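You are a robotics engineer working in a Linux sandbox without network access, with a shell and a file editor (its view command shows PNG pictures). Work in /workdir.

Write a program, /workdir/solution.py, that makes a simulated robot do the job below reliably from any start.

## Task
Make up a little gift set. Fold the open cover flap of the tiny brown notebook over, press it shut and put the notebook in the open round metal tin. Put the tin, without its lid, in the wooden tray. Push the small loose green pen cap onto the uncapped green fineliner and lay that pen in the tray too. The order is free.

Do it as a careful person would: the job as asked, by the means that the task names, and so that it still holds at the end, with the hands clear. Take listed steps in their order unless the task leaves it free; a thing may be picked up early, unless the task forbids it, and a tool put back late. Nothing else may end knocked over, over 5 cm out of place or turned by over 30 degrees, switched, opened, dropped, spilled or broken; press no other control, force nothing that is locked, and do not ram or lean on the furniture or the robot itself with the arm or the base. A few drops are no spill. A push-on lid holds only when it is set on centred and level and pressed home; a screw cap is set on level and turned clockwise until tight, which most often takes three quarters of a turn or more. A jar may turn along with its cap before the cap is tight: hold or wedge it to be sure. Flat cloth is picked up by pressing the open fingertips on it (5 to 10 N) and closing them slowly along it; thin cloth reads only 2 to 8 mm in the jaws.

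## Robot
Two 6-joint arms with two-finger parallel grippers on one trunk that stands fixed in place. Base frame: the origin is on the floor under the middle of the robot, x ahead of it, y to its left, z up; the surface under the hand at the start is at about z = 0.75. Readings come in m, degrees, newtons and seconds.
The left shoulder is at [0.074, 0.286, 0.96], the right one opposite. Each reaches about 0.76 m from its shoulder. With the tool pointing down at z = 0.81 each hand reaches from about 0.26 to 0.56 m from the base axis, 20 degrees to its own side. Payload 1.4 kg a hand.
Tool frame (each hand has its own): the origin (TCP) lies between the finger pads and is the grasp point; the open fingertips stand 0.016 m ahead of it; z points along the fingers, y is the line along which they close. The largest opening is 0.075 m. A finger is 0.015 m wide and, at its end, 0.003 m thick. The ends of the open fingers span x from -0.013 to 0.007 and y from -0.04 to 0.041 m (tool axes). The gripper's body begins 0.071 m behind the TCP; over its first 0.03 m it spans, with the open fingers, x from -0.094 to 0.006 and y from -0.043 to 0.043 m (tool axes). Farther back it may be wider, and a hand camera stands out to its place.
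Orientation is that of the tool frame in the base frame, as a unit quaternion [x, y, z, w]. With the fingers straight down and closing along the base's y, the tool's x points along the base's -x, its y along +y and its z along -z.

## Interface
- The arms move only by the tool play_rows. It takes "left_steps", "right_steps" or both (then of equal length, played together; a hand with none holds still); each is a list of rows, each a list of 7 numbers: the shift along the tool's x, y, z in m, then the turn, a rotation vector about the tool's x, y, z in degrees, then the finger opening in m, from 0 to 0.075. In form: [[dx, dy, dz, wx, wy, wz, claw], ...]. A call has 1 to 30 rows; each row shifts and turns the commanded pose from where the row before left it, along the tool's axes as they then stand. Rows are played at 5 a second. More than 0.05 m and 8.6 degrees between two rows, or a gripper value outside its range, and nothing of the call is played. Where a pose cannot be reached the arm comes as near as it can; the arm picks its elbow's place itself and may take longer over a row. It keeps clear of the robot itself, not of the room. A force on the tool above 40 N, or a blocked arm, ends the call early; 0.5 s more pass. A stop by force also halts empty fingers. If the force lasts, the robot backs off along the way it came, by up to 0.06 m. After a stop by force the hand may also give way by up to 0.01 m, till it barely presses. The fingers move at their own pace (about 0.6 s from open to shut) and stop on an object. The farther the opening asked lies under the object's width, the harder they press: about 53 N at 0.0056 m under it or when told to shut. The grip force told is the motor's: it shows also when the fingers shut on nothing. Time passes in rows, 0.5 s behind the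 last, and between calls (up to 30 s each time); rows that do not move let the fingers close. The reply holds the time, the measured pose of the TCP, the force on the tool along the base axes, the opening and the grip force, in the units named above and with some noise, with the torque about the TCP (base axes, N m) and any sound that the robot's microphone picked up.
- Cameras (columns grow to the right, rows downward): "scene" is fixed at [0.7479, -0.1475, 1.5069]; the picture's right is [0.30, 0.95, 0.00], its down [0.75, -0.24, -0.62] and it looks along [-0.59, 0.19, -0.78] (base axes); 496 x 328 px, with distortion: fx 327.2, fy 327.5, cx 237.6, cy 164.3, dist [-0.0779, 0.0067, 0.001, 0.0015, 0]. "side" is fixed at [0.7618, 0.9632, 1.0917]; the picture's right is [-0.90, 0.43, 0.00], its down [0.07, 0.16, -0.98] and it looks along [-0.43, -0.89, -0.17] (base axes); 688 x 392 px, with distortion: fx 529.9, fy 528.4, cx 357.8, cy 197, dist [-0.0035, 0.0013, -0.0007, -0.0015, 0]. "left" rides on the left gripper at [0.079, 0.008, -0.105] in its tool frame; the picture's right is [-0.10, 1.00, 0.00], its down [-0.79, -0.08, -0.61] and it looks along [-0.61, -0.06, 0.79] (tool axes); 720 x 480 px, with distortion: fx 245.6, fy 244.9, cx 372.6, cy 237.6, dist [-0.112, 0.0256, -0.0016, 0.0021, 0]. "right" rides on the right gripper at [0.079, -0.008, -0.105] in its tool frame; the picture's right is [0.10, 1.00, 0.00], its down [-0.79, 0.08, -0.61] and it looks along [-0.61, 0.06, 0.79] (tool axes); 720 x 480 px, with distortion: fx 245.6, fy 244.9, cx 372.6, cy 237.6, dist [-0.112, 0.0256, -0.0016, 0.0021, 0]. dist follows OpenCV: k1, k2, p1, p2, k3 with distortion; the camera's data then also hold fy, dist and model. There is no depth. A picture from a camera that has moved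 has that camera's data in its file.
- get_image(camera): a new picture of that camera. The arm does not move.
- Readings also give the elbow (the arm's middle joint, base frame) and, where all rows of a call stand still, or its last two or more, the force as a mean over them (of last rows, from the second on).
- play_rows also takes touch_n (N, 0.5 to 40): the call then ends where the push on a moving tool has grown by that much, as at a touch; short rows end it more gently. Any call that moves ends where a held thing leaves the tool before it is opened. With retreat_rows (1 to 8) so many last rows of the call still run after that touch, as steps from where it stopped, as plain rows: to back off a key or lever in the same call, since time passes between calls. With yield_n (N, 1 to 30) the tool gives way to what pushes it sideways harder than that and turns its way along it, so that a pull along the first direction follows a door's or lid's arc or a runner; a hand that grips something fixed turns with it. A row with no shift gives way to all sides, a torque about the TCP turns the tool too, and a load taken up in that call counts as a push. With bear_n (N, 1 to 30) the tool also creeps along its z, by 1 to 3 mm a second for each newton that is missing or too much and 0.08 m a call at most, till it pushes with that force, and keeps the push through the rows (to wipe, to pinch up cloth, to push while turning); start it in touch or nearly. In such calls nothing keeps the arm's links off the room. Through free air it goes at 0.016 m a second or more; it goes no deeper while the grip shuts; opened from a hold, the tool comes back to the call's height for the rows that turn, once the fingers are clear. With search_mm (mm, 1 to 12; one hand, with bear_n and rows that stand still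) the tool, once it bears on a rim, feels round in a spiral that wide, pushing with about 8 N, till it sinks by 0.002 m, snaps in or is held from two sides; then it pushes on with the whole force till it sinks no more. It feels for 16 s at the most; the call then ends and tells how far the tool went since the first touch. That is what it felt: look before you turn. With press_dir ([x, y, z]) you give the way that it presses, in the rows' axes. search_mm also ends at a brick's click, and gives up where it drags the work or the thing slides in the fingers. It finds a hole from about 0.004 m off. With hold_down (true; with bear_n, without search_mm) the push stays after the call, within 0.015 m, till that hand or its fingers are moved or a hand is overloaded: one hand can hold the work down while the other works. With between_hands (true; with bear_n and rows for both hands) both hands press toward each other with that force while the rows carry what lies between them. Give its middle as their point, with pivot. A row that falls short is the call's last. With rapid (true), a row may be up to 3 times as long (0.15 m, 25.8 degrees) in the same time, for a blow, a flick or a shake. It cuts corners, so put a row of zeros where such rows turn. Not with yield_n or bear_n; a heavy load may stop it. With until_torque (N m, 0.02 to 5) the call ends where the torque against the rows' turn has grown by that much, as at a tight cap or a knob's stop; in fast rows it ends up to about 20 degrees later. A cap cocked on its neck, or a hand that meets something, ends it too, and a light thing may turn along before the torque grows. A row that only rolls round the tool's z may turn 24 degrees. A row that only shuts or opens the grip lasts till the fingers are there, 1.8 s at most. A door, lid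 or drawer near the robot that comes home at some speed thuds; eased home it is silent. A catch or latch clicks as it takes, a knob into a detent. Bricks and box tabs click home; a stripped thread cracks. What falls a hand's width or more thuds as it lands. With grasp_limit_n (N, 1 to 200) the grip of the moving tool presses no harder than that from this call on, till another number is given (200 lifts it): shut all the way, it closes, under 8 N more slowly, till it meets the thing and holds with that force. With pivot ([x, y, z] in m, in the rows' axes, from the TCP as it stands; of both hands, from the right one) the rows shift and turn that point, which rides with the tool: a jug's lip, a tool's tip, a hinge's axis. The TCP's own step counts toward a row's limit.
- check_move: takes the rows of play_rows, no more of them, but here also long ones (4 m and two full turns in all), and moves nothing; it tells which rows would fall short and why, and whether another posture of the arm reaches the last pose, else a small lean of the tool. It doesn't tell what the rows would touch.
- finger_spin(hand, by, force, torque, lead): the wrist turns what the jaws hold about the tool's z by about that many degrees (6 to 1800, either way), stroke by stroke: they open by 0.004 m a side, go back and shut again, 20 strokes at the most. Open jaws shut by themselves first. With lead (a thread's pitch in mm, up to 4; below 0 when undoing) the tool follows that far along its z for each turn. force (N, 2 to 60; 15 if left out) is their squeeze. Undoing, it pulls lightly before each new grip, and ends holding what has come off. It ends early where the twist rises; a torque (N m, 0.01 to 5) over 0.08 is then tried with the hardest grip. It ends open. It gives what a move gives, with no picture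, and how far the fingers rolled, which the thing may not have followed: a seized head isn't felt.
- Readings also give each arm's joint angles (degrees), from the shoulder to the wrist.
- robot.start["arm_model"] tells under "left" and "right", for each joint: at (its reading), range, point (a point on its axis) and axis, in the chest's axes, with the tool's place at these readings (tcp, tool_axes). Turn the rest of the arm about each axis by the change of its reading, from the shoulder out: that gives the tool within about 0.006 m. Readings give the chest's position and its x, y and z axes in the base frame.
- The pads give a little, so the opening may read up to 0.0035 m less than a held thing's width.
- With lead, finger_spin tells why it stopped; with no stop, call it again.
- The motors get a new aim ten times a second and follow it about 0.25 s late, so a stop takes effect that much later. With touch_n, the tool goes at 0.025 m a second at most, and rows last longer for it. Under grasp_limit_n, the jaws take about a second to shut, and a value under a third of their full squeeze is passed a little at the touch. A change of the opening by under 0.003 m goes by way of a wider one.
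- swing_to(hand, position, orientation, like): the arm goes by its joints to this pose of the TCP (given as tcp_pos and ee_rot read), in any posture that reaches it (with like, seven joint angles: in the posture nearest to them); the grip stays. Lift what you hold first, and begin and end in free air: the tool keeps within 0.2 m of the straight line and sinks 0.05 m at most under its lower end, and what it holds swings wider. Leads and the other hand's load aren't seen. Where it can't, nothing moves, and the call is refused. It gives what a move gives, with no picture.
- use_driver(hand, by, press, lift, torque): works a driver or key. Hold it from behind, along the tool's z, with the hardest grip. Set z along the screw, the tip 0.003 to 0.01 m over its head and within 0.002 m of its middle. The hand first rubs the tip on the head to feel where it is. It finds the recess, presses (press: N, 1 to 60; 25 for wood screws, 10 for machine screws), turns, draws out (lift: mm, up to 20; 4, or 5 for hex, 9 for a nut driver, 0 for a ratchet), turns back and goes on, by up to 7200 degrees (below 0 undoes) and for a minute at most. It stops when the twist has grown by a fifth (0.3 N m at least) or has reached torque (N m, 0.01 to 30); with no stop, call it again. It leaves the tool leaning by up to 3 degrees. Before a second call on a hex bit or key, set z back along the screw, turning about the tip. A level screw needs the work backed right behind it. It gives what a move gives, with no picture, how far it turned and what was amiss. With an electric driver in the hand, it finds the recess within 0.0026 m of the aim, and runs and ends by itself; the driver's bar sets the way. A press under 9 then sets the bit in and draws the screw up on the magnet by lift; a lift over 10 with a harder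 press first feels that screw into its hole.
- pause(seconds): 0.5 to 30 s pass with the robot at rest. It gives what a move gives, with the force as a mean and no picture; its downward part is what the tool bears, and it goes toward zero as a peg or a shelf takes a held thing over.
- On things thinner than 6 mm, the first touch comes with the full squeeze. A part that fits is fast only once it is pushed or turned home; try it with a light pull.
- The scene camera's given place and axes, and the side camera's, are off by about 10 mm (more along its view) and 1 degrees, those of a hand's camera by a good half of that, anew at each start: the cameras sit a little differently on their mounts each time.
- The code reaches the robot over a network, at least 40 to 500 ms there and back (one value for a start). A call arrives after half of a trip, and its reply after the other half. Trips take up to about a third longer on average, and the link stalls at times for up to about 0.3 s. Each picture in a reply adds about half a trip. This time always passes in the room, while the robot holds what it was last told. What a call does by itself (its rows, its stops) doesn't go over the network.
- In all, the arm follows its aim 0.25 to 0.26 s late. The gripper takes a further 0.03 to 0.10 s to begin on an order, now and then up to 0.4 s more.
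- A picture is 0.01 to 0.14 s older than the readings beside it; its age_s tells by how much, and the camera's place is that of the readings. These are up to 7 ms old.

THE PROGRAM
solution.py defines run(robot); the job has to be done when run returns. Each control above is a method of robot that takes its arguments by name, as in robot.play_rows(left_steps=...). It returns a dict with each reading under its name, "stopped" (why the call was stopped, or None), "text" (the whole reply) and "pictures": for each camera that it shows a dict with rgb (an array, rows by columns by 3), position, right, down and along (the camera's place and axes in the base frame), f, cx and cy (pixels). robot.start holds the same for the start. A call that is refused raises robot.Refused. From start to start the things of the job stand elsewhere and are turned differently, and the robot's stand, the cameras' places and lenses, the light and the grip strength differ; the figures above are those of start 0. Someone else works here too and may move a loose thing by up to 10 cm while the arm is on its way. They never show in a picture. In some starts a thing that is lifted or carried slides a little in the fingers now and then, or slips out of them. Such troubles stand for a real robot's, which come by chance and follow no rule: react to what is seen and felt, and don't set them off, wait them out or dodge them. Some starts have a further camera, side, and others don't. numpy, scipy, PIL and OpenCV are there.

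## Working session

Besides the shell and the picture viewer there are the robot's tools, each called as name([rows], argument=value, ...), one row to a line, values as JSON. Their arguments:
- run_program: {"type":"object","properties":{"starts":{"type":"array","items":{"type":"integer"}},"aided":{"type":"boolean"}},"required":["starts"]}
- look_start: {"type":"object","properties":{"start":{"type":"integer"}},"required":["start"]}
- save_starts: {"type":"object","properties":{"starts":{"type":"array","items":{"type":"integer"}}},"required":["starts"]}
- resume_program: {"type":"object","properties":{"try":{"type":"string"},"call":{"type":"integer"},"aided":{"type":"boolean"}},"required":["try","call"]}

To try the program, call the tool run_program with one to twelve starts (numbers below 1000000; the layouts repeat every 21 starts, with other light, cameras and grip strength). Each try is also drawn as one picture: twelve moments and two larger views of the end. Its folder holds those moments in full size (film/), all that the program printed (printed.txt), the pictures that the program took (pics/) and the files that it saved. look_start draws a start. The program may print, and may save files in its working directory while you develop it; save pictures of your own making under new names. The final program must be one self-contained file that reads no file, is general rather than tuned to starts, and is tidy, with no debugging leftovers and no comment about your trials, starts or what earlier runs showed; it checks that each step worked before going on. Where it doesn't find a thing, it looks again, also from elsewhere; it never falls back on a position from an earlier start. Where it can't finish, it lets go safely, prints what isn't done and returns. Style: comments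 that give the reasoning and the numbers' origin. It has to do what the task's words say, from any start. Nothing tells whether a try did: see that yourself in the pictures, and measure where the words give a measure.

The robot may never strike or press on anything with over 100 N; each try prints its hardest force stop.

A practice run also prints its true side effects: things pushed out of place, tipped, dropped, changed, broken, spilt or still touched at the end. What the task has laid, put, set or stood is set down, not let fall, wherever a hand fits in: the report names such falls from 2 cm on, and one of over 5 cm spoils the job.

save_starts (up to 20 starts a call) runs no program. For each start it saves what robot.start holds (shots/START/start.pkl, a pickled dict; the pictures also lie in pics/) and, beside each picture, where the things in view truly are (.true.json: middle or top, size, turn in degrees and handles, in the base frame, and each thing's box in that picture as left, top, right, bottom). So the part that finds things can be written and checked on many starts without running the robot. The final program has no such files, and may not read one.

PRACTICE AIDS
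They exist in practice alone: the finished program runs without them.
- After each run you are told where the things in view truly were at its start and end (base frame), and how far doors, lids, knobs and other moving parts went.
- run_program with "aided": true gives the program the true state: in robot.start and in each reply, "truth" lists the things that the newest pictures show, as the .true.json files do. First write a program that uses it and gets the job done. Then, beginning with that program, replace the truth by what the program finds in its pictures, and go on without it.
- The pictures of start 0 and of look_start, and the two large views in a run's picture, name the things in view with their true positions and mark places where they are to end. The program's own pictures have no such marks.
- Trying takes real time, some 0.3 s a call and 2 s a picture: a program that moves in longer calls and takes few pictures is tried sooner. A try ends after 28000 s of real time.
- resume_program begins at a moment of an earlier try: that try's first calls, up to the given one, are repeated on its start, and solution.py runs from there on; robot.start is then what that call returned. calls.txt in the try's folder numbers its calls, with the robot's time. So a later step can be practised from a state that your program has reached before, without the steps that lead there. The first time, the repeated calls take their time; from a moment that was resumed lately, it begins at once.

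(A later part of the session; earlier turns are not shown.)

run_program(starts=[21,26,27,28,29,30], aided=true)

```text
start 21: the program ran to its end; ended at 492 s after 381 calls; force stops 0; side effects: none; picture: runs/034_start21/film.png
truly, at the start (base frame, m): tiny notebook cover middle [0.32, -0.163, 0.764], turned to 131.4 degrees (shut 0.0, open 180.0); tiny notebook middle [0.32, -0.134, 0.753], turned -90.0 degrees; round tin middle [0.214, -0.083, 0.764], turned -163.0 degrees; wooden display tray middle [0.486, 0.073, 0.759], turned 86.0 degrees; fineliner pen middle [0.219, 0.08, 0.755], turned -90.0 degrees; pen cap middle [0.291, 0.141, 0.756], turned -45.0 degrees; tiny notebook charm middle [0.351, -0.156, 0.755], turned to 0.0 degrees (shut -70.0, open 70.0); eighth tiny notebook leaf middle [0.32, -0.134, 0.756], turned to 0.0 degrees (shut 0.0, open 180.0); pen cap middle [0.525, -0.256, 0.756], turned -123.0 degrees; pen cap middle [0.528, -0.275, 0.756], turned -134.0 degrees; fineliner pen middle [0.534, -0.297, 0.755], turned 45.0 degrees; pen cap middle [0.533, -0.316, 0.756], turned -150.0 degrees; twelfth tiny sketchbook leaf middle [0.505, -0.387, 0.759], turned to 6.8 degrees (shut 0.0, open 180.0); eleventh tiny sketchbook leaf middle [0.504, -0.387, 0.758], turned to 4.7 degrees (shut 0.0, open 180.0); tiny sketchbook middle [0.505, -0.386, 0.753], turned -89.0 degrees; thirteenth tiny sketchbook leaf middle [0.505, -0.41, 0.769], turned to 111.0 degrees (shut 0.0, open 180.0)
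truly, at the end (base frame, m): tiny notebook cover middle [0.499, 0.014, 0.768], turned to -0.0 degrees (shut 0.0, open 180.0); tiny notebook middle [0.499, 0.014, 0.764], turned 148.0 degrees; round tin middle [0.494, 0.013, 0.768], turned 103.0 degrees; wooden display tray middle [0.488, 0.069, 0.759], turned 87.0 degrees; fineliner pen middle [0.487, 0.088, 0.76], turned 144.0 degrees; thirteenth tiny sketchbook leaf middle [0.505, -0.41, 0.769], turned to 111.0 degrees (shut 0.0, open 180.0); fourteenth tiny sketchbook leaf middle [0.505, -0.412, 0.768], turned to 114.0 degrees (shut 0.0, open 180.0); tiny sketchbook cover middle [0.505, -0.415, 0.766], turned to 126.2 degrees (shut 0.0, open 180.0); twelfth tiny sketchbook leaf middle [0.505, -0.387, 0.759], turned to 6.8 degrees (shut 0.0, open 180.0); tiny sketchbook middle [0.505, -0.386, 0.753], turned -89.0 degrees; cobalt gel pen middle [0.529, -0.457, 0.757], turned 151.0 degrees; pen cap middle [0.533, -0.316, 0.756], turned -150.0 degrees; gel pen middle [0.532, -0.495, 0.757], turned 138.0 degrees; fineliner pen middle [0.534, -0.297, 0.755], turned 45.0 degrees; pen cap middle [0.528, -0.275, 0.756], turned -134.0 degrees; pen cap middle [0.525, -0.256, 0.756], turned -123.0 degrees
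truly, parts that move: tiny notebook cover turns from 0 (shut) to 180 (open) degrees: 131.4 at the start, -0 to 131.4 on the way, -0 at the end; tiny notebook charm turns from -70 (shut) to 70 (open) degrees: 0 at the start, -70 to 1.2 on the way, -54.4 at the end; eighth tiny notebook leaf turns from 0 (shut) to 180 (open) degrees: 0 at the start, 0 to 0 on the way, -0 at the end; twelfth tiny sketchbook leaf turns from 0 (shut) to 180 (open) degrees: 6.8 at the start, 6.8 to 6.8 on the way, 6.8 at the end; eleventh tiny sketchbook leaf turns from 0 (shut) to 180 (open) degrees: 4.7 at the start, 4.7 to 4.7 on the way, 4.7 at the end; thirteenth tiny sketchbook leaf turns from 0 (shut) to 180 (open) degrees: 111 at the start, 111 to 111 on the way, 111 at the end; fourteenth tiny sketchbook leaf turns from 0 (shut) to 180 (open) degrees: 114 at the start, 114 to 114 on the way, 114 at the end; tiny sketchbook cover turns from 0 (shut) to 180 (open) degrees: 126.2 at the start, 126.2 to 126.2 on the way, 126.2 at the end
Done: the shut notebook in the tin, in the tray.
Done: the capped pen in the tray.

start 26: the program ran to its end; ended at 517 s after 304 calls; force stops 0; side effects: none; picture: runs/034_start26/film.png
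truly, at the start (base frame, m): tiny notebook cover middle [0.42, -0.163, 0.764], turned to 131.4 degrees (shut 0.0, open 180.0); tiny notebook middle [0.42, -0.134, 0.753], turned -90.0 degrees; round tin middle [0.387, -0.011, 0.764], turned -135.0 degrees; wooden display tray middle [0.559, -0.02, 0.759], turned 80.0 degrees; fineliner pen middle [0.319, 0.08, 0.755], turned -90.0 degrees; eighth tiny notebook leaf middle [0.42, -0.134, 0.756], turned to 0.0 degrees (shut 0.0, open 180.0); pen cap middle [0.391, 0.141, 0.756], turned -45.0 degrees; pen cap middle [0.625, -0.256, 0.756], turned -123.0 degrees; pen cap middle [0.628, -0.275, 0.756], turned -134.0 degrees; fineliner pen middle [0.634, -0.297, 0.755], turned 45.0 degrees; pen cap middle [0.633, -0.316, 0.756], turned -150.0 degrees; twelfth tiny sketchbook leaf middle [0.605, -0.387, 0.759], turned to 6.8 degrees (shut 0.0, open 180.0); tiny sketchbook middle [0.605, -0.386, 0.753], turned -89.0 degrees; thirteenth tiny sketchbook leaf middle [0.605, -0.41, 0.769], turned to 111.0 degrees (shut 0.0, open 180.0); tiny sketchbook cover middle [0.605, -0.415, 0.766], turned to 126.2 degrees (shut 0.0, open 180.0); fineliner pen middle [0.672, -0.287, 0.755], turned -123.0 degrees
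truly, at the end (base frame, m): tiny notebook cover middle [0.566, -0.071, 0.768], turned to -0.0 degrees (shut 0.0, open 180.0); tiny notebook middle [0.566, -0.071, 0.764], turned -155.0 degrees; round tin middle [0.562, -0.075, 0.768], turned 156.0 degrees; wooden display tray middle [0.561, -0.019, 0.759], turned 80.0 degrees; fineliner pen middle [0.567, 0.003, 0.76], turned -42.0 degrees; thirteenth tiny sketchbook leaf middle [0.605, -0.41, 0.769], turned to 111.0 degrees (shut 0.0, open 180.0); fourteenth tiny sketchbook leaf middle [0.605, -0.412, 0.768], turned to 114.0 degrees (shut 0.0, open 180.0); tiny sketchbook cover middle [0.605, -0.415, 0.766], turned to 126.2 degrees (shut 0.0, open 180.0); twelfth tiny sketchbook leaf middle [0.605, -0.387, 0.759], turned to 6.8 degrees (shut 0.0, open 180.0); tiny sketchbook middle [0.605, -0.386, 0.753], turned -89.0 degrees; cobalt pen button middle [0.596, -0.518, 0.755], slid to -0.0 (shut 0.0, open 0.006); coral pen button middle [0.587, -0.547, 0.755], slid to -0.0 (shut 0.0, open 0.006); cobalt gel pen middle [0.629, -0.457, 0.757], turned 151.0 degrees; pen cap middle [0.633, -0.316, 0.756], turned -150.0 degrees; fineliner pen middle [0.634, -0.297, 0.755], turned 45.0 degrees; pen cap middle [0.628, -0.275, 0.756], turned -134.0 degrees
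truly, parts that move: tiny notebook cover turns from 0 (shut) to 180 (open) degrees: 131.4 at the start, -0 to 131.4 on the way, -0 at the end; eighth tiny notebook leaf turns from 0 (shut) to 180 (open) degrees: 0 at the start, 0 to 0 on the way, -0 at the end; twelfth tiny sketchbook leaf turns from 0 (shut) to 180 (open) degrees: 6.8 at the start, 6.8 to 6.8 on the way, 6.8 at the end; thirteenth tiny sketchbook leaf turns from 0 (shut) to 180 (open) degrees: 111 at the start, 111 to 111 on the way, 111 at the end; tiny sketchbook cover turns from 0 (shut) to 180 (open) degrees: 126.2 at the start, 126.2 to 126.2 on the way, 126.2 at the end; tiny notebook charm turns from -70 (shut) to 70 (open) degrees: 0 at the start, -70 to 0.9 on the way, -55.6 at the end; eleventh tiny sketchbook leaf turns from 0 (shut) to 180 (open) degrees: 4.7 at the start, 4.7 to 4.7 on the way, 4.7 at the end; tenth tiny sketchbook leaf turns from 0 (shut) to 180 (open) degrees: 3.2 at the start, 3.2 to 3.2 on the way, 3.2 at the end
Done: the shut notebook in the tin, in the tray.
Done: the capped pen in the tray.

start 27: the program ran to its end; ended at 400 s after 303 calls; force stops 0; side effects: none; picture: runs/034_start27/film.png
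truly, at the start (base frame, m): tiny notebook cover middle [0.47, -0.213, 0.764], turned to 131.4 degrees (shut 0.0, open 180.0); tiny notebook middle [0.47, -0.184, 0.753], turned -90.0 degrees; round tin middle [0.357, -0.063, 0.764], turned 80.0 degrees; wooden display tray middle [0.517, -0.023, 0.759], turned -90.0 degrees; fineliner pen middle [0.369, 0.03, 0.755], turned -90.0 degrees; pen cap middle [0.441, 0.091, 0.756], turned -45.0 degrees; eighth tiny notebook leaf middle [0.47, -0.184, 0.756], turned to 0.0 degrees (shut 0.0, open 180.0); tiny notebook charm middle [0.501, -0.206, 0.755], turned to 0.0 degrees (shut -70.0, open 70.0); pen cap middle [0.675, -0.306, 0.756], turned -123.0 degrees
truly, at the end (base frame, m): tiny notebook cover middle [0.529, -0.072, 0.768], turned to 1.3 degrees (shut 0.0, open 180.0); tiny notebook middle [0.53, -0.073, 0.764], turned -145.0 degrees; round tin middle [0.528, -0.078, 0.768], turned 23.0 degrees; wooden display tray middle [0.518, -0.024, 0.759], turned -90.0 degrees; fineliner pen middle [0.522, 0.003, 0.76], turned -32.0 degrees; thirteenth tiny sketchbook leaf middle [0.655, -0.46, 0.769], turned to 111.0 degrees (shut 0.0, open 180.0); fourteenth tiny sketchbook leaf middle [0.655, -0.462, 0.768], turned to 114.0 degrees (shut 0.0, open 180.0); twelfth tiny sketchbook leaf middle [0.655, -0.437, 0.759], turned to 6.8 degrees (shut 0.0, open 180.0); eleventh tiny sketchbook leaf middle [0.654, -0.437, 0.758], turned to 4.7 degrees (shut 0.0, open 180.0); tenth tiny sketchbook leaf middle [0.655, -0.437, 0.757], turned to 3.2 degrees (shut 0.0, open 180.0); tiny sketchbook cover middle [0.655, -0.465, 0.766], turned to 126.2 degrees (shut 0.0, open 180.0); tiny sketchbook middle [0.655, -0.436, 0.753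], turned -89.0 degrees; tiny notebook charm middle [0.529, -0.109, 0.764], turned to -43.5 degrees (shut -70.0, open 70.0); pen cap middle [0.678, -0.325, 0.756], turned -134.0 degrees; pen cap middle [0.675, -0.306, 0.756], turned -123.0 degrees; pen cap middle [0.683, -0.366, 0.756], turned -150.0 degrees
truly, parts that move: tiny notebook cover turns from 0 (shut) to 180 (open) degrees: 131.4 at the start, -0 to 131.4 on the way, 1.3 at the end; eighth tiny notebook leaf turns from 0 (shut) to 180 (open) degrees: 0 at the start, 0 to 0 on the way, -0 at the end; tiny notebook charm turns from -70 (shut) to 70 (open) degrees: 0 at the start, -70 to 1.4 on the way, -43.5 at the end; thirteenth tiny sketchbook leaf turns from 0 (shut) to 180 (open) degrees: 111 at the start, 111 to 111 on the way, 111 at the end; twelfth tiny sketchbook leaf turns from 0 (shut) to 180 (open) degrees: 6.8 at the start, 6.8 to 6.8 on the way, 6.8 at the end; eleventh tiny sketchbook leaf turns from 0 (shut) to 180 (open) degrees: 4.7 at the start, 4.7 to 4.7 on the way, 4.7 at the end; tenth tiny sketchbook leaf turns from 0 (shut) to 180 (open) degrees: 3.2 at the start, 3.2 to 3.2 on the way, 3.2 at the end; tiny sketchbook cover turns from 0 (shut) to 180 (open) degrees: 126.2 at the start, 126.2 to 126.2 on the way, 126.2 at the end
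Done: the shut notebook in the tin, in the tray.
Done: the capped pen in the tray.

start 28: the program ran to its end; ended at 548 s after 381 calls; force stops 0; side effects: none; picture: runs/034_start28/film.png
truly, at the start (base frame, m): tiny notebook cover middle [0.42, -0.113, 0.764], turned to 131.4 degrees (shut 0.0, open 180.0); tiny notebook middle [0.42, -0.084, 0.753], turned -90.0 degrees; round tin middle [0.549, -0.014, 0.764], turned -150.0 degrees; wooden display tray middle [0.561, 0.164, 0.759], turned -85.0 degrees; fineliner pen middle [0.319, 0.13, 0.755], turned -90.0 degrees; pen cap middle [0.391, 0.191, 0.756], turned -45.0 degrees; eighth tiny notebook leaf middle [0.42, -0.084, 0.756], turned to 0.0 degrees (shut 0.0, open 180.0); pen cap middle [0.625, -0.206, 0.756], turned -123.0 degrees; pen cap middle [0.628, -0.225, 0.756], turned -134.0 degrees; fineliner pen middle [0.634, -0.247, 0.755], turned 45.0 degrees; pen cap middle [0.633, -0.266, 0.756], turned -150.0 degrees; twelfth tiny sketchbook leaf middle [0.605, -0.337, 0.759], turned to 6.8 degrees (shut 0.0, open 180.0); tiny sketchbook middle [0.605, -0.336, 0.753], turned -89.0 degrees; thirteenth tiny sketchbook leaf middle [0.605, -0.36, 0.769], turned to 111.0 degrees (shut 0.0, open 180.0); tiny sketchbook cover middle [0.605, -0.365, 0.766], turned to 126.2 degrees (shut 0.0, open 180.0); art brush middle [0.68, 0.2, 0.755], turned -90.0 degrees
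truly, at the end (base frame, m): tiny notebook cover middle [0.578, 0.102, 0.768], turned to -0.0 degrees (shut 0.0, open 180.0); tiny notebook middle [0.578, 0.103, 0.764], turned 29.0 degrees; round tin middle [0.578, 0.108, 0.768], turned -163.0 degrees; wooden display tray middle [0.562, 0.163, 0.759], turned -84.0 degrees; fineliner pen middle [0.567, 0.184, 0.76], turned -23.0 degrees; thirteenth tiny sketchbook leaf middle [0.605, -0.36, 0.769], turned to 111.0 degrees (shut 0.0, open 180.0); tiny sketchbook cover middle [0.605, -0.365, 0.766], turned to 126.2 degrees (shut 0.0, open 180.0); twelfth tiny sketchbook leaf middle [0.605, -0.337, 0.759], turned to 6.8 degrees (shut 0.0, open 180.0); tiny sketchbook middle [0.605, -0.336, 0.753], turned -89.0 degrees; cobalt gel pen middle [0.629, -0.407, 0.757], turned 151.0 degrees; gel pen middle [0.632, -0.445, 0.757], turned 138.0 degrees; pen cap middle [0.633, -0.266, 0.756], turned -150.0 degrees; fineliner pen middle [0.634, -0.247, 0.755], turned 45.0 degrees; navy gel pen middle [0.661, -0.444, 0.756], turned -44.0 degrees; light gel pen middle [0.657, -0.47, 0.756], turned -47.0 degrees; pen cap middle [0.628, -0.225, 0.756], turned -134.0 degrees
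truly, parts that move: tiny notebook cover turns from 0 (shut) to 180 (open) degrees: 131.4 at the start, -0 to 131.4 on the way, -0 at the end; eighth tiny notebook leaf turns from 0 (shut) to 180 (open) degrees: 0 at the start, 0 to 0 on the way, -0 at the end; twelfth tiny sketchbook leaf turns from 0 (shut) to 180 (open) degrees: 6.8 at the start, 6.8 to 6.8 on the way, 6.8 at the end; thirteenth tiny sketchbook leaf turns from 0 (shut) to 180 (open) degrees: 111 at the start, 111 to 111 on the way, 111 at the end; tiny sketchbook cover turns from 0 (shut) to 180 (open) degrees: 126.2 at the start, 126.2 to 126.2 on the way, 126.2 at the end; eleventh tiny sketchbook leaf turns from 0 (shut) to 180 (open) degrees: 4.7 at the start, 4.7 to 4.7 on the way, 4.7 at the end; tenth tiny sketchbook leaf turns from 0 (shut) to 180 (open) degrees: 3.2 at the start, 3.2 to 3.2 on the way, 3.2 at the end; tiny notebook charm turns from -70 (shut) to 70 (open) degrees: 0 at the start, -70 to 0.9 on the way, -48 at the end
Done: the shut notebook in the tin, in the tray.
Done: the capped pen in the tray.

start 29: the program ran to its end; ended at 489 s after 309 calls; force stops 0; side effects: none; picture: runs/034_start29/film.png
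truly, at the start (base frame, m): tiny notebook cover middle [0.37, -0.063, 0.764], turned to 131.4 degrees (shut 0.0, open 180.0); tiny notebook middle [0.37, -0.034, 0.753], turned -90.0 degrees; round tin middle [0.464, -0.005, 0.764], turned 114.0 degrees; wooden display tray middle [0.522, 0.211, 0.759], turned 81.0 degrees; fineliner pen middle [0.269, 0.18, 0.755], turned -90.0 degrees; eighth tiny notebook leaf middle [0.37, -0.034, 0.756], turned to 0.0 degrees (shut 0.0, open 180.0); pen cap middle [0.341, 0.241, 0.756], turned -45.0 degrees; tiny notebook charm middle [0.401, -0.056, 0.755], turned to 0.0 degrees (shut -70.0, open 70.0); pen cap middle [0.575, -0.156, 0.756], turned -123.0 degrees; pen cap middle [0.578, -0.175, 0.756], turned -134.0 degrees; fineliner pen middle [0.584, -0.197, 0.755], turned 45.0 degrees; pen cap middle [0.583, -0.216, 0.756], turned -150.0 degrees; twelfth tiny sketchbook leaf middle [0.555, -0.287, 0.759], turned to 6.8 degrees (shut 0.0, open 180.0); tiny sketchbook middle [0.555, -0.286, 0.753], turned -89.0 degrees; thirteenth tiny sketchbook leaf middle [0.555, -0.31, 0.769], turned to 111.0 degrees (shut 0.0, open 180.0); tiny sketchbook cover middle [0.555, -0.315, 0.766], turned to 126.2 degrees (shut 0.0, open 180.0)
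truly, at the end (base frame, m): tiny notebook cover middle [0.529, 0.147, 0.768], turned to -0.0 degrees (shut 0.0, open 180.0); tiny notebook middle [0.529, 0.148, 0.764], turned 52.0 degrees; round tin middle [0.527, 0.153, 0.768], turned 135.0 degrees; wooden display tray middle [0.525, 0.209, 0.759], turned 82.0 degrees; fineliner pen middle [0.528, 0.231, 0.76], turned -40.0 degrees; thirteenth tiny sketchbook leaf middle [0.555, -0.31, 0.769], turned to 111.0 degrees (shut 0.0, open 180.0); fourteenth tiny sketchbook leaf middle [0.555, -0.312, 0.768], turned to 114.0 degrees (shut 0.0, open 180.0); tiny sketchbook cover middle [0.555, -0.315, 0.766], turned to 126.2 degrees (shut 0.0, open 180.0); twelfth tiny sketchbook leaf middle [0.555, -0.287, 0.759], turned to 6.8 degrees (shut 0.0, open 180.0); gel pen middle [0.582, -0.395, 0.757], turned 138.0 degrees; cobalt gel pen middle [0.579, -0.357, 0.757], turned 151.0 degrees; tiny sketchbook middle [0.555, -0.286, 0.753], turned -89.0 degrees; pen cap middle [0.491, 0.189, 0.76], turned -40.0 degrees; drawing card middle [0.515, -0.6, 0.75], turned -86.0 degrees; light gel pen middle [0.607, -0.419, 0.756], turned -47.0 degrees; tiny notebook charm middle [0.52, 0.182, 0.764], turned to -54.1 degrees (shut -70.0, open 70.0)
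truly, parts that move: tiny notebook cover turns from 0 (shut) to 180 (open) degrees: 131.4 at the start, -0 to 131.4 on the way, -0 at the end; eighth tiny notebook leaf turns from 0 (shut) to 180 (open) degrees: 0 at the start, 0 to 0 on the way, -0 at the end; tiny notebook charm turns from -70 (shut) to 70 (open) degrees: 0 at the start, -70 to 0.7 on the way, -54.1 at the end; twelfth tiny sketchbook leaf turns from 0 (shut) to 180 (open) degrees: 6.8 at the start, 6.8 to 6.8 on the way, 6.8 at the end; thirteenth tiny sketchbook leaf turns from 0 (shut) to 180 (open) degrees: 111 at the start, 111 to 111 on the way, 111 at the end; tiny sketchbook cover turns from 0 (shut) to 180 (open) degrees: 126.2 at the start, 126.2 to 126.2 on the way, 126.2 at the end; cobalt pen button slides from 0 (shut) to 6 (open) mm: -0 at the start, -0 to -0 on the way, -0 at the end; eleventh tiny sketchbook leaf turns from 0 (shut) to 180 (open) degrees: 4.7 at the start, 4.7 to 4.7 on the way, 4.7 at the end
Done: the shut notebook in the tin, in the tray.
Done: the capped pen in the tray.

start 30: the program ran to its end; ended at 484 s after 284 calls; force stops 0; side effects: none; picture: runs/034_start30/film.png
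truly, at the start (base frame, m): tiny notebook cover middle [0.42, -0.213, 0.764], turned to 131.4 degrees (shut 0.0, open 180.0); tiny notebook middle [0.42, -0.184, 0.753], turned -90.0 degrees; round tin middle [0.323, -0.122, 0.764], turned -133.0 degrees; wooden display tray middle [0.511, 0.078, 0.759], turned 90.0 degrees; fineliner pen middle [0.319, 0.03, 0.755], turned -90.0 degrees; pen cap middle [0.391, 0.091, 0.756], turned -45.0 degrees; eighth tiny notebook leaf middle [0.42, -0.184, 0.756], turned to 0.0 degrees (shut 0.0, open 180.0); tiny notebook charm middle [0.451, -0.206, 0.755], turned to 0.0 degrees (shut -70.0, open 70.0); pen cap middle [0.625, -0.306, 0.756], turned -123.0 degrees; pen cap middle [0.628, -0.325, 0.756], turned -134.0 degrees; fineliner pen middle [0.634, -0.347, 0.755], turned 45.0 degrees; pen cap middle [0.633, -0.366, 0.756], turned -150.0 degrees; twelfth tiny sketchbook leaf middle [0.605, -0.437, 0.759], turned to 6.8 degrees (shut 0.0, open 180.0); tiny sketchbook middle [0.605, -0.436, 0.753], turned -89.0 degrees; thirteenth tiny sketchbook leaf middle [0.605, -0.46, 0.769], turned to 111.0 degrees (shut 0.0, open 180.0); tiny sketchbook cover middle [0.605, -0.465, 0.766], turned to 126.2 degrees (shut 0.0, open 180.0)
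truly, at the end (base frame, m): tiny notebook cover middle [0.518, 0.018, 0.768], turned to -0.0 degrees (shut 0.0, open 180.0); tiny notebook middle [0.519, 0.019, 0.764], turned -7.0 degrees; round tin middle [0.523, 0.022, 0.768], turned -48.0 degrees; wooden display tray middle [0.513, 0.077, 0.759], turned 90.0 degrees; fineliner pen middle [0.519, 0.098, 0.76], turned -33.0 degrees; thirteenth tiny sketchbook leaf middle [0.605, -0.46, 0.769], turned to 111.0 degrees (shut 0.0, open 180.0); twelfth tiny sketchbook leaf middle [0.605, -0.437, 0.759], turned to 6.8 degrees (shut 0.0, open 180.0); tiny sketchbook cover middle [0.605, -0.465, 0.766], turned to 126.2 degrees (shut 0.0, open 180.0); tiny sketchbook middle [0.605, -0.436, 0.753], turned -89.0 degrees; pen cap middle [0.633, -0.366, 0.756], turned -150.0 degrees; pen cap middle [0.628, -0.325, 0.756], turned -134.0 degrees; pen cap middle [0.625, -0.306, 0.756], turned -123.0 degrees; fineliner pen middle [0.634, -0.347, 0.755], turned 45.0 degrees; cobalt gel pen middle [0.629, -0.507, 0.757], turned 151.0 degrees; gel pen middle [0.632, -0.545, 0.757], turned 138.0 degrees; fineliner pen middle [0.659, -0.412, 0.755], turned -150.0 degrees
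truly, parts that move: tiny notebook cover turns from 0 (shut) to 180 (open) degrees: 131.4 at the start, -0 to 131.4 on the way, -0 at the end; eighth tiny notebook leaf turns from 0 (shut) to 180 (open) degrees: 0 at the start, 0 to 0 on the way, -0 at the end; tiny notebook charm turns from -70 (shut) to 70 (open) degrees: 0 at the start, -70 to 1 on the way, -51 at the end; twelfth tiny sketchbook leaf turns from 0 (shut) to 180 (open) degrees: 6.8 at the start, 6.8 to 6.8 on the way, 6.8 at the end; thirteenth tiny sketchbook leaf turns from 0 (shut) to 180 (open) degrees: 111 at the start, 111 to 111 on the way, 111 at the end; tiny sketchbook cover turns from 0 (shut) to 180 (open) degrees: 126.2 at the start, 126.2 to 126.2 on the way, 126.2 at the end; fifth tiny notebook leaf turns from 0 (shut) to 180 (open) degrees: 0 at the start, 0 to 0 on the way, 0 at the end; eleventh tiny sketchbook leaf turns from 0 (shut) to 180 (open) degrees: 4.7 at the start, 4.7 to 4.7 on the way, 4.7 at the end
Done: the shut notebook in the tin, in the tray.
Done: the capped pen in the tray.
```

```bash
cd /workdir && python tools/final.py && wc -l solution.py && sed -n 1,420p solution.py
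```

```text
unused []
undefined set()
1950 lines; longer than 120: 19 max 141
1949 solution.py
"""Makes up a gift set: the notebook shut and in the tin, the tin in the tray, the pen capped and beside it.

The arms' readings are off by more than the job allows, so the hands first photograph the desk from
many sides, and the arms' errors are worked out from those pictures. After that each thing is found
by fitting its outline in a close picture, just before it is touched and again once it has been left.
A step that fails raises Trouble: the hands then set down what they hold, and that part of the job
is taken up again from what the pictures show.

Lengths are in m, forces in N and angles in rad unless a comment says otherwise. Poses are 4 x 4 matrices.
"""

import copy

import cv2
import numpy as np
from scipy.optimize import least_squares
from scipy.signal import fftconvolve
from scipy.spatial.transform import Rotation

TABLE = 0.75        # the desk top, from the task sheet; the calibration is anchored to it
OPEN = 0.075        # largest opening of the jaws
TIP = 0.016         # the fingertips stand this far ahead of the TCP
UP = np.array([0.0, 0.0, 1.0])
JOINTS = [0, 1, 3, 4, 5, 6]     # the third of the seven readings is a joint that does not move


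class Trouble(Exception):
    """A step did not work; the text says what was seen or felt."""


# ---------------------------------------------------------------- geometry

def unit(v):
    v = np.asarray(v, float)
    return v / np.maximum(np.linalg.norm(v, axis=-1, keepdims=True), 1e-12)


def turn(rotvec):
    return Rotation.from_rotvec(rotvec).as_matrix()


def rotvec(R):
    return Rotation.from_matrix(R).as_rotvec()


def pose(p=(0, 0, 0), R=np.eye(3)):
    T = np.eye(4)
    T[:3, :3], T[:3, 3] = R, p
    return T


def inverse(T):
    return pose(-T[:3, :3].T @ T[:3, 3], T[:3, :3].T)


def about(point, axis, angles):
    """The move, or an array of moves, that turns about a line."""
    x, y, z = axis
    twist = np.array([[0, -z, y, 0], [z, 0, -x, 0], [-y, x, 0, 0], [0, 0, 0, 0]])
    twist[:3, 3] = -twist[:3, :3] @ point
    return np.eye(4) + np.multiply.outer(np.sin(angles), twist) + np.multiply.outer(1 - np.cos(angles), twist @ twist)


def apply(T, points):
    return np.asarray(points, float) @ T[:3, :3].T + T[:3, 3]


def carried(poses, points):
    """The points as each of many poses places them."""
    return points @ np.swapaxes(poses[..., :3, :3], -1, -2) + poses[..., None, :3, 3]


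def difference(A, B):
    """The shift and the turn that take pose B to pose A."""
    return np.r_[A[:3, 3] - B[:3, 3], rotvec(A[:3, :3] @ B[:3, :3].T)]


def shifted(T, by):
    return pose(T[:3, 3] + by, T[:3, :3])


def at_height(T, z):
    return shifted(T, UP * (z - T[2, 3]))


def aimed(T, origin, axis):
    """The pose with this origin and x axis that is least turned from T."""
    normal = np.cross(T[:3, 0], axis)
    return pose(origin, turn(unit(normal) * np.arctan2(np.linalg.norm(normal), T[:3, 0] @ axis)) @ T[:3, :3])


def heading(v):
    return np.arctan2(v[1], v[0])


def level(yaw):
    return np.array([np.cos(yaw), np.sin(yaw), 0.0])


def pointing_down(yaw, pitch=0.0, roll=0.0):
    """Tool axes with the fingers down and the camera looking toward yaw.
    Pitch swings the fingertips away from the camera's side, roll swings them to the left."""
    return turn(UP * yaw) @ turn([roll, 0, 0]) @ turn([0, -pitch, 0]) @ np.diag([-1.0, 1.0, -1.0])


# ---------------------------------------------------------------- arm model

class Chain:
    """The arm as its motors read it. Poses are those of the point between the fingertips."""

    UPRIGHT = np.radians([0, 0, 0, 0, 90, 0])       # at these readings the whole arm points straight up

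    def __init__(self, model, chest):
        self.zero = np.radians(model["at"])[JOINTS]
        self.limits = np.radians(model["range"])[JOINTS]
        self.points = np.array(model["point"])[JOINTS] + chest
        self.axes = unit(np.array(model["axis"])[JOINTS])
        axes = Rotation.from_matrix(np.transpose(model["tool_axes"])).as_matrix()
        self.tool = pose(model["tcp"] + chest, axes) @ pose(UP * TIP)
        # Upper arm, forearm and wrist link lie in one upright plane: complex numbers, up + i * outward.
        tool, points, axes = self.forward(self.UPRIGHT)
        planar = points[:, 2] + 1j * points[:, 0]
        self.shoulder = np.r_[points[0, :2], points[1, 2]]
        self.collar, self.upper, self.fore, self.link = np.diff(planar[:5])
        self.wrist = apply(inverse(tool), points[3] + UP * self.link.real)
        self.senses = np.sign(axes.sum(axis=1))

    def forward(self, q):
        """The tool's pose, and a point on and the direction of each joint's axis."""
        T, points, axes = np.eye(4), [], []
        for point, axis, angle in zip(self.points, self.axes, q - self.zero):
            points.append(apply(T, point))
            axes.append(T[:3, :3] @ axis)
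            T = T @ about(point, axis, angle)
        return T @ self.tool, np.array(points), np.array(axes)

    def tools(self, q):
        """The tool's pose for each of an array of joint angles."""
        T = self.tool
        for joint in range(5, -1, -1):
            T = about(self.points[joint], self.axes[joint], q[..., joint] - self.zero[joint]) @ T
        return T

    def posture(self, tools):
        """Joint angles, elbow up, for a pose or an array of poses. Beyond its reach the arm is straight."""
        wrist = tools[..., :3, :3] @ self.wrist + tools[..., :3, 3] - self.shoulder
        bearing = np.arctan2(wrist[..., 1], wrist[..., 0])
        # The tool's three axes: their parts outward + i * across, and upward.
        flat = (tools[..., 0, :3] + 1j * tools[..., 1, :3]) * np.exp(-1j * bearing)[..., None]
        planar = tools[..., 2, :3] + 1j * flat.real
        dip = np.angle(planar[..., 2]) % (2 * np.pi)
        normal = (planar * np.exp(-1j * dip)[..., None]).imag
        span = (wrist[..., 2] + 1j * (np.hypot(wrist[..., 0], wrist[..., 1]) - self.collar.imag)
                - self.link.real * np.exp(1j * dip))
        upper, fore = abs(self.upper), abs(self.fore)
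        bend = np.arccos(np.clip((abs(span) ** 2 - upper ** 2 - fore ** 2) / (2 * upper * fore), -1, 1))
        shoulder = np.angle(span / (upper + fore * np.exp(1j * bend)))
        elbow = bend - np.angle(self.fore)
        angles = [bearing, shoulder, elbow, dip - shoulder - elbow, -np.arcsin(flat[..., 2].imag),
                  np.arctan2(-normal[..., 1], normal[..., 0])]
        return self.UPRIGHT + self.senses * np.stack(angles, axis=-1)


class Errors:
    """How an arm and its camera differ from their readings. The numbers are multiples of a
    spread round an expected value, so that zero is the best guess before any picture."""

    COUNT = 20

    def __init__(self, x=np.zeros(COUNT)):
        self.offsets = 0.04 * x[:6]                         # rad; the sheet tells of 2 to 6 degrees
        self.base = 0.007 * x[6:9]                          # m
        self.mount_shift = 0.008 * x[9:12]                  # m, in the tool's axes
        self.mount_turn = turn(0.008 * x[12:15])
        # Shoulder, elbow and two wrist joints sag with the lever of the hand's weight (rad per m).
        self.sag = np.array([0.015, 0.0, 0.1, 0.16]) + np.array([0.01, 0.02, 0.04, 0.04]) * x[15:19]
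        # No weight loads the first joint, so it trails its motor by its play, either way.
        self.play = 0.002 + 0.0005 * x[19]

    def correction(self, frames, swing):
        """The rigid move that takes a pose as read to the true one."""
        T, points, axes = frames
        weight_at = 0.7 * points[5] + 0.3 * T[:3, 3]
        angles = self.offsets.copy()
        angles[0] -= self.play * swing
        angles[1:5] += self.sag * np.sum(np.cross(weight_at - points[1:5], -UP) * axes[1:5], axis=1)
        G = pose(self.base)
        for point, axis, angle in zip(points, axes, angles):
            G = G @ about(point, axis, angle)
        return G

    def mounted(self, nominal):
        """The camera's true pose on the tool."""
        return pose(nominal[:3, 3] + self.mount_shift, self.mount_turn @ nominal[:3, :3])


# ---------------------------------------------------------------- pictures

class View:
    """One picture. That of a hand's camera also keeps the arm's readings."""

    def __init__(self, picture, arm=None):
        self.rgb = picture["rgb"]
        self.matrix = np.array([[picture["f"], 0, picture["cx"]],
                                [0, picture.get("fy", picture["f"]), picture["cy"]], [0, 0, 1]])
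        self.dist = np.array(picture.get("dist", np.zeros(5)), float)
        axes = np.transpose([picture["right"], picture["down"], picture["along"]])
        self.read = pose(picture["position"], Rotation.from_matrix(axes).as_matrix())
        self.camera, self.side = self.read, None
        self.balance(self.rgb)
        self.covered = np.zeros(self.rgb.shape[:2], bool)
        if arm:
            self.side, self.width, self.swing = arm.side, arm.width, arm.swing
            self.frames = arm.chain.forward(arm.q)
            self.mount = inverse(arm.read) @ self.read
            self.correct(arm.errors, self.mount if arm.mount is None else arm.mount)

    def balance(self, part):
        """Sort the pixels by colour, judged by how the mat looks in this part of the picture."""
        self.gain = mat_gain(part)
        self.colours = Colours(cv2.GaussianBlur(self.values, (0, 0), 0.9), 246 * self.gain)

    @property
    def values(self):
        return cv2.transform(self.rgb.astype(np.float32), np.diag(self.gain))

    def correct(self, errors, mount):
        self.tool = errors.correction(self.frames, self.swing) @ self.read @ inverse(mount)
        self.camera = self.tool @ errors.mounted(mount)

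    def behind(self, lumps):
        """The same picture, with the parts that these lumps cover left out."""
        other = copy.copy(self)
        other.covered = cv2.dilate(silhouette(self, lumps)[0].astype(np.uint8), np.ones((11, 11))) > 0
        return other

    def through(self, window):
        """The same picture, with all left out that does not show through this ring of points."""
        other = copy.copy(self)
        other.covered = self.covered | ~silhouette(self, [window])[0]
        return other

    def in_frame(self, frame):
        """The same picture, with its places counted in another frame."""
        other = copy.copy(self)
        other.camera = inverse(frame) @ self.camera
        return other

    def pixels_of_local(self, points):
        x, y, z = np.moveaxis(points, -1, 0)
        x, y = (x, y) / np.maximum(z, np.hypot(x, y) / 4 + 1e-9)     # what lies behind the camera goes far outside
        k1, k2, p1, p2, k3 = self.dist
        r2 = x * x + y * y
        gain = 1 + r2 * (k1 + r2 * (k2 + r2 * k3))
        bent = np.stack([x * gain + 2 * p1 * x * y + p2 * (r2 + 2 * x * x),
                         y * gain + 2 * p2 * x * y + p1 * (r2 + 2 * y * y)], axis=-1)
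        return bent * np.diag(self.matrix)[:2] + self.matrix[:2, 2]

    def pixels(self, points):
        return self.pixels_of_local(apply(inverse(self.camera), points))

    def local_rays(self, pixels):
        flat = cv2.undistortPointsIter(np.reshape(pixels, (-1, 1, 2)).astype(float), self.matrix,
                                       self.dist, None, None, (3, 50, 1e-6)).reshape(-1, 2)
        return unit(np.c_[flat, np.ones(len(flat))])

    def rays(self, pixels):
        return self.local_rays(pixels) @ self.camera[:3, :3].T

    def on_plane(self, pixels, z):
        rays = self.rays(pixels)
        reach = (z - self.camera[2, 3]) / np.minimum(rays[:, 2:], -1e-3)
        return self.camera[:3, 3] + rays * reach


def sample(image, pixels):
    """The image's values at these (column, row) places, zero outside it."""
    grid = np.clip(pixels, -9, 9000).astype(np.float32)
    if grid.ndim == 2:
        return cv2.remap(image, grid[None], None, cv2.INTER_LINEAR)[0]
    return cv2.remap(image, grid, None, cv2.INTER_LINEAR)


# ---------------------------------------------------------------- the things
# Sizes are in m, measured on close pictures. Each shape is a list of convex lumps of points.

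def box(x, y, z, corner=0.0):
    """Corner points of a block with these ranges; its upright edges may be chamfered."""
    flat = [(x[i] + (corner - 2 * corner * i) * k, y[j] + (corner - 2 * corner * j) * (1 - k))
            for i in (0, 1) for j in (0, 1) for k in ((0, 1) if corner else (0,))]
    return np.array([(*point, height) for point in flat for height in z])


def lathe(*profile):
    """Points of a round body along x, from (x, radius) pairs."""
    angles = np.linspace(0, 2 * np.pi, 20, endpoint=False)
    return np.array([(x, r * np.cos(a), r * np.sin(a)) for x, r in profile for a in angles])


# Pen and cap share a frame: its origin is the pen's shoulder, where the cap's mouth comes to sit,
# and x runs toward the nib and the cap's closed end. The cap's clip lies toward z.
PEN_RADIUS, BARREL, NIB = 0.0046, 0.118, 0.023
CAP_RADIUS, CAP_LENGTH, CLIP_OVERHANG = 0.0050, 0.0260, 0.0105
PEN = [lathe((-BARREL, 0.0037), (-BARREL + 0.003, PEN_RADIUS), (0, PEN_RADIUS)),
       lathe((-0.002, 0.0037), (0.0125, 0.0034), (0.0164, 0.0020))]       # the green parts only
CAP = [lathe((0, CAP_RADIUS), (CAP_LENGTH, CAP_RADIUS)),
       box((-CLIP_OVERHANG, CAP_LENGTH), (-0.0017, 0.0017), (0.0052, 0.0064))]

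# The notebook's frame lies on the desk under its middle; x runs along the spine, y away from it.
BOOK_HALF, BOOK_TOP = np.array([0.0243, 0.018]), 0.0068
HINGE = np.array([0, -0.016, 0.004])
CHARM = np.array([0.031, -0.022, 0.003])        # a little metal charm dangles from one end of the spine


def book_shape(angle):
    """The notebook with its cover open by this angle."""
    length, width = np.outer(BOOK_HALF, (-1, 1))
    cover = box(length, width, (BOOK_TOP - 0.001, BOOK_TOP), 0.0015)
    return [box(length, width, (0, 0.001), 0.0015), box((-0.0218, 0.0218), (-0.015, 0.015), (0, 0.0055), 0.001),
            (cover - HINGE) @ turn([angle, 0, 0]).T + HINGE]


TIN_RADIUS, TIN_HEIGHT, TIN_WALL, TIN_FLOOR = 0.039, 0.027, 0.004, 0.004
TRAY_HALF = np.array([0.100, 0.055])
TRAY_HEIGHT, TRAY_WALL, TRAY_FLOOR = 0.018, 0.006, 0.004
TRAY = [np.vstack([box(*np.outer(TRAY_HALF - inset, (-1, 1)), (0.003 - inset, TRAY_HEIGHT - 0.003 + inset), 0.001)
                   for inset in (0.0003, 0.0027)])]       # its edges are rounded


# ---------------------------------------------------------------- outlines

class Colours:
    """Sorts pixels by colour. Their values are scaled so that the blue mat reads MAT, which takes
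    out the light's and the camera's cast and leaves white paper neutral."""

    MAT = np.array([0.68, 1.0, 1.18], np.float32)

    def __init__(self, values, ceiling=np.inf):
        red, green, blue = np.moveaxis(values + 0.03, -1, 0)    # the offset calms the grain in the dark
        # The pen reads 0.71, 1, 0.79. Its gloss is paler, and under the lamp green is the first to burn out.
        burnt = np.moveaxis(values > ceiling, -1, 0)
        full = green * (1 + 0.08 * (green > 1.35) + 0.1 * (burnt[1] & ~burnt[0] & ~burnt[2]))
        self.green = (full > 1.08 * np.maximum(red, blue) + 0.025) & (full ** 2 > 1.4 * red * blue)
        self.mat = (blue > 1.16 * red + 0.05) & (blue > 0.98 * green) & ~self.green     # bluer than the fingers that it tints
        self.wood = (red > 1.1 * green) & (blue < 0.78 * green)             # the tray: 1.36, 1, 0.55
        self.brown = (red > 1.35 * green + 0.02) & (blue < 0.9 * green)     # the cover: 1.9, 1, 0.5
        self.white = (red > 1.2) & (red > 0.85 * green) & (blue > 0.8 * green)
        self.glare = (red > 1.2) & (blue > 1.2) & ~(self.mat | self.green)
        self.dark = (np.maximum(red, blue) < 0.62) & ~(self.mat | self.green | self.wood | self.brown)
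        self.notebook = self.brown | self.white
        self.sheen = (red > 1.1 * green) & ~self.notebook

    def hiding(self, colour):
        """What may hide part of a thing of this colour: what lies in it, the black grippers, the lamp's shine on it."""
        if colour == "wood":
            return ~(self.mat | self.wood)
        return self.dark | (self.glare if colour == "green" else self.sheen)


def mat_gain(rgb):
    """The factors that make the mat, which fills most of every picture, read as Colours expects it."""
    some = rgb[::4, ::4].reshape(-1, 3).astype(np.float32)
    blueness = (some[:, 2] + 10) / (some[:, 0] + 10)
    return Colours.MAT / np.maximum(np.median(some[blueness >= min(1.25, np.percentile(blueness, 95))], axis=0), 1)


def blobs(view, colour, smallest=25):
    """The pixels (column, row) of each connected patch of a colour."""
    mask = (getattr(view.colours, colour) & ~view.covered).astype(np.uint8)
    mask = cv2.morphologyEx(mask, cv2.MORPH_OPEN, np.ones((3, 3)))
    mask = cv2.morphologyEx(mask, cv2.MORPH_CLOSE, np.ones((5, 5) if colour == "notebook" else (3, 3)))
    labels, stats = cv2.connectedComponentsWithStats(mask)[1:3]
    return [np.argwhere(labels[top:top + height, left:left + width] == label)[:, ::-1] + [left, top]
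            for label, (left, top, width, height, area) in enumerate(stats) if label and area >= smallest]


class Outline:
    """The edge of a patch as rays from the camera."""

    def __init__(self, view, patch, colour):
        self.view, self.patch = view, patch
        self.hidden = view.covered | view.colours.hiding(colour)
        corner = patch.min(axis=0) - 8
        mask = np.zeros((np.ptp(patch, axis=0) + 17)[::-1], np.uint8)
        mask[patch[:, 1] - corner[1], patch[:, 0] - corner[0]] = 1
        edge = np.vstack(cv2.findContours(mask, cv2.RETR_EXTERNAL, cv2.CHAIN_APPROX_NONE)[0])[:, 0]
        edge = edge[::1 + len(edge) // 240]
        slope = np.gradient(cv2.GaussianBlur(mask.astype(np.float32), (0, 0), 1.5))
        outward = -unit(np.stack([slope[k][edge[:, 1], edge[:, 0]] for k in (1, 0)], axis=1))
        # The true edge lies where the colour is half-way between those inside and outside.
        steps = np.linspace(-2, 3, 11)
        profile = sample(view.values, (edge + corner)[:, None] + steps[:, None] * outward[:, None])
        change = profile[:, :1] - profile[:, -1:]
        share = np.sum((profile - profile[:, -1:]) * change, axis=2) / (np.sum(change ** 2, axis=2) + 1e-6)
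        self.pixels = edge + corner + outward * (steps[0] - 0.25 + 0.5 * np.clip(share, 0, 1).sum(axis=1))[:, None]
        # Where the picture's border or something in front ends the patch, the thing may go on behind it.
        self.free = sample((~self.hidden).astype(np.float32), self.pixels + 3.5 * outward) > 0.5
        self.origin, self.rays = view.camera[:3, 3], view.rays(self.pixels)

    def misses(self, lumps):
        """How many pixels each ray passes outside the lumps' silhouette (below zero: inside)."""
        outside = np.full(len(self.rays), np.inf)
        for lump in lumps:
            corners = contour(lump - self.origin)
            normals = unit(np.cross(np.roll(corners, -1, axis=0), corners))
            outside = np.minimum(outside, (self.rays @ normals.T).max(axis=1))
        return self.view.matrix[0, 0] * np.where(self.free, outside, np.maximum(outside, 0))

    def agreement(self, lumps):
        """The overlap of patch and silhouette (0 to 1), and the share of the silhouette that is in sight."""
        drawn, area = silhouette(self.view, lumps)
        shown = drawn & ~self.hidden
        common = shown[self.patch[:, 1], self.patch[:, 0]].sum()
        return common / (shown.sum() + len(self.patch) - common), shown.sum() / max(1, area)


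def contour(points):
    """The corners of a convex lump's outline as it is seen from the origin, in order."""
    middle = unit(unit(points).mean(axis=0))
    across = unit(np.cross(middle, points[0]))
```

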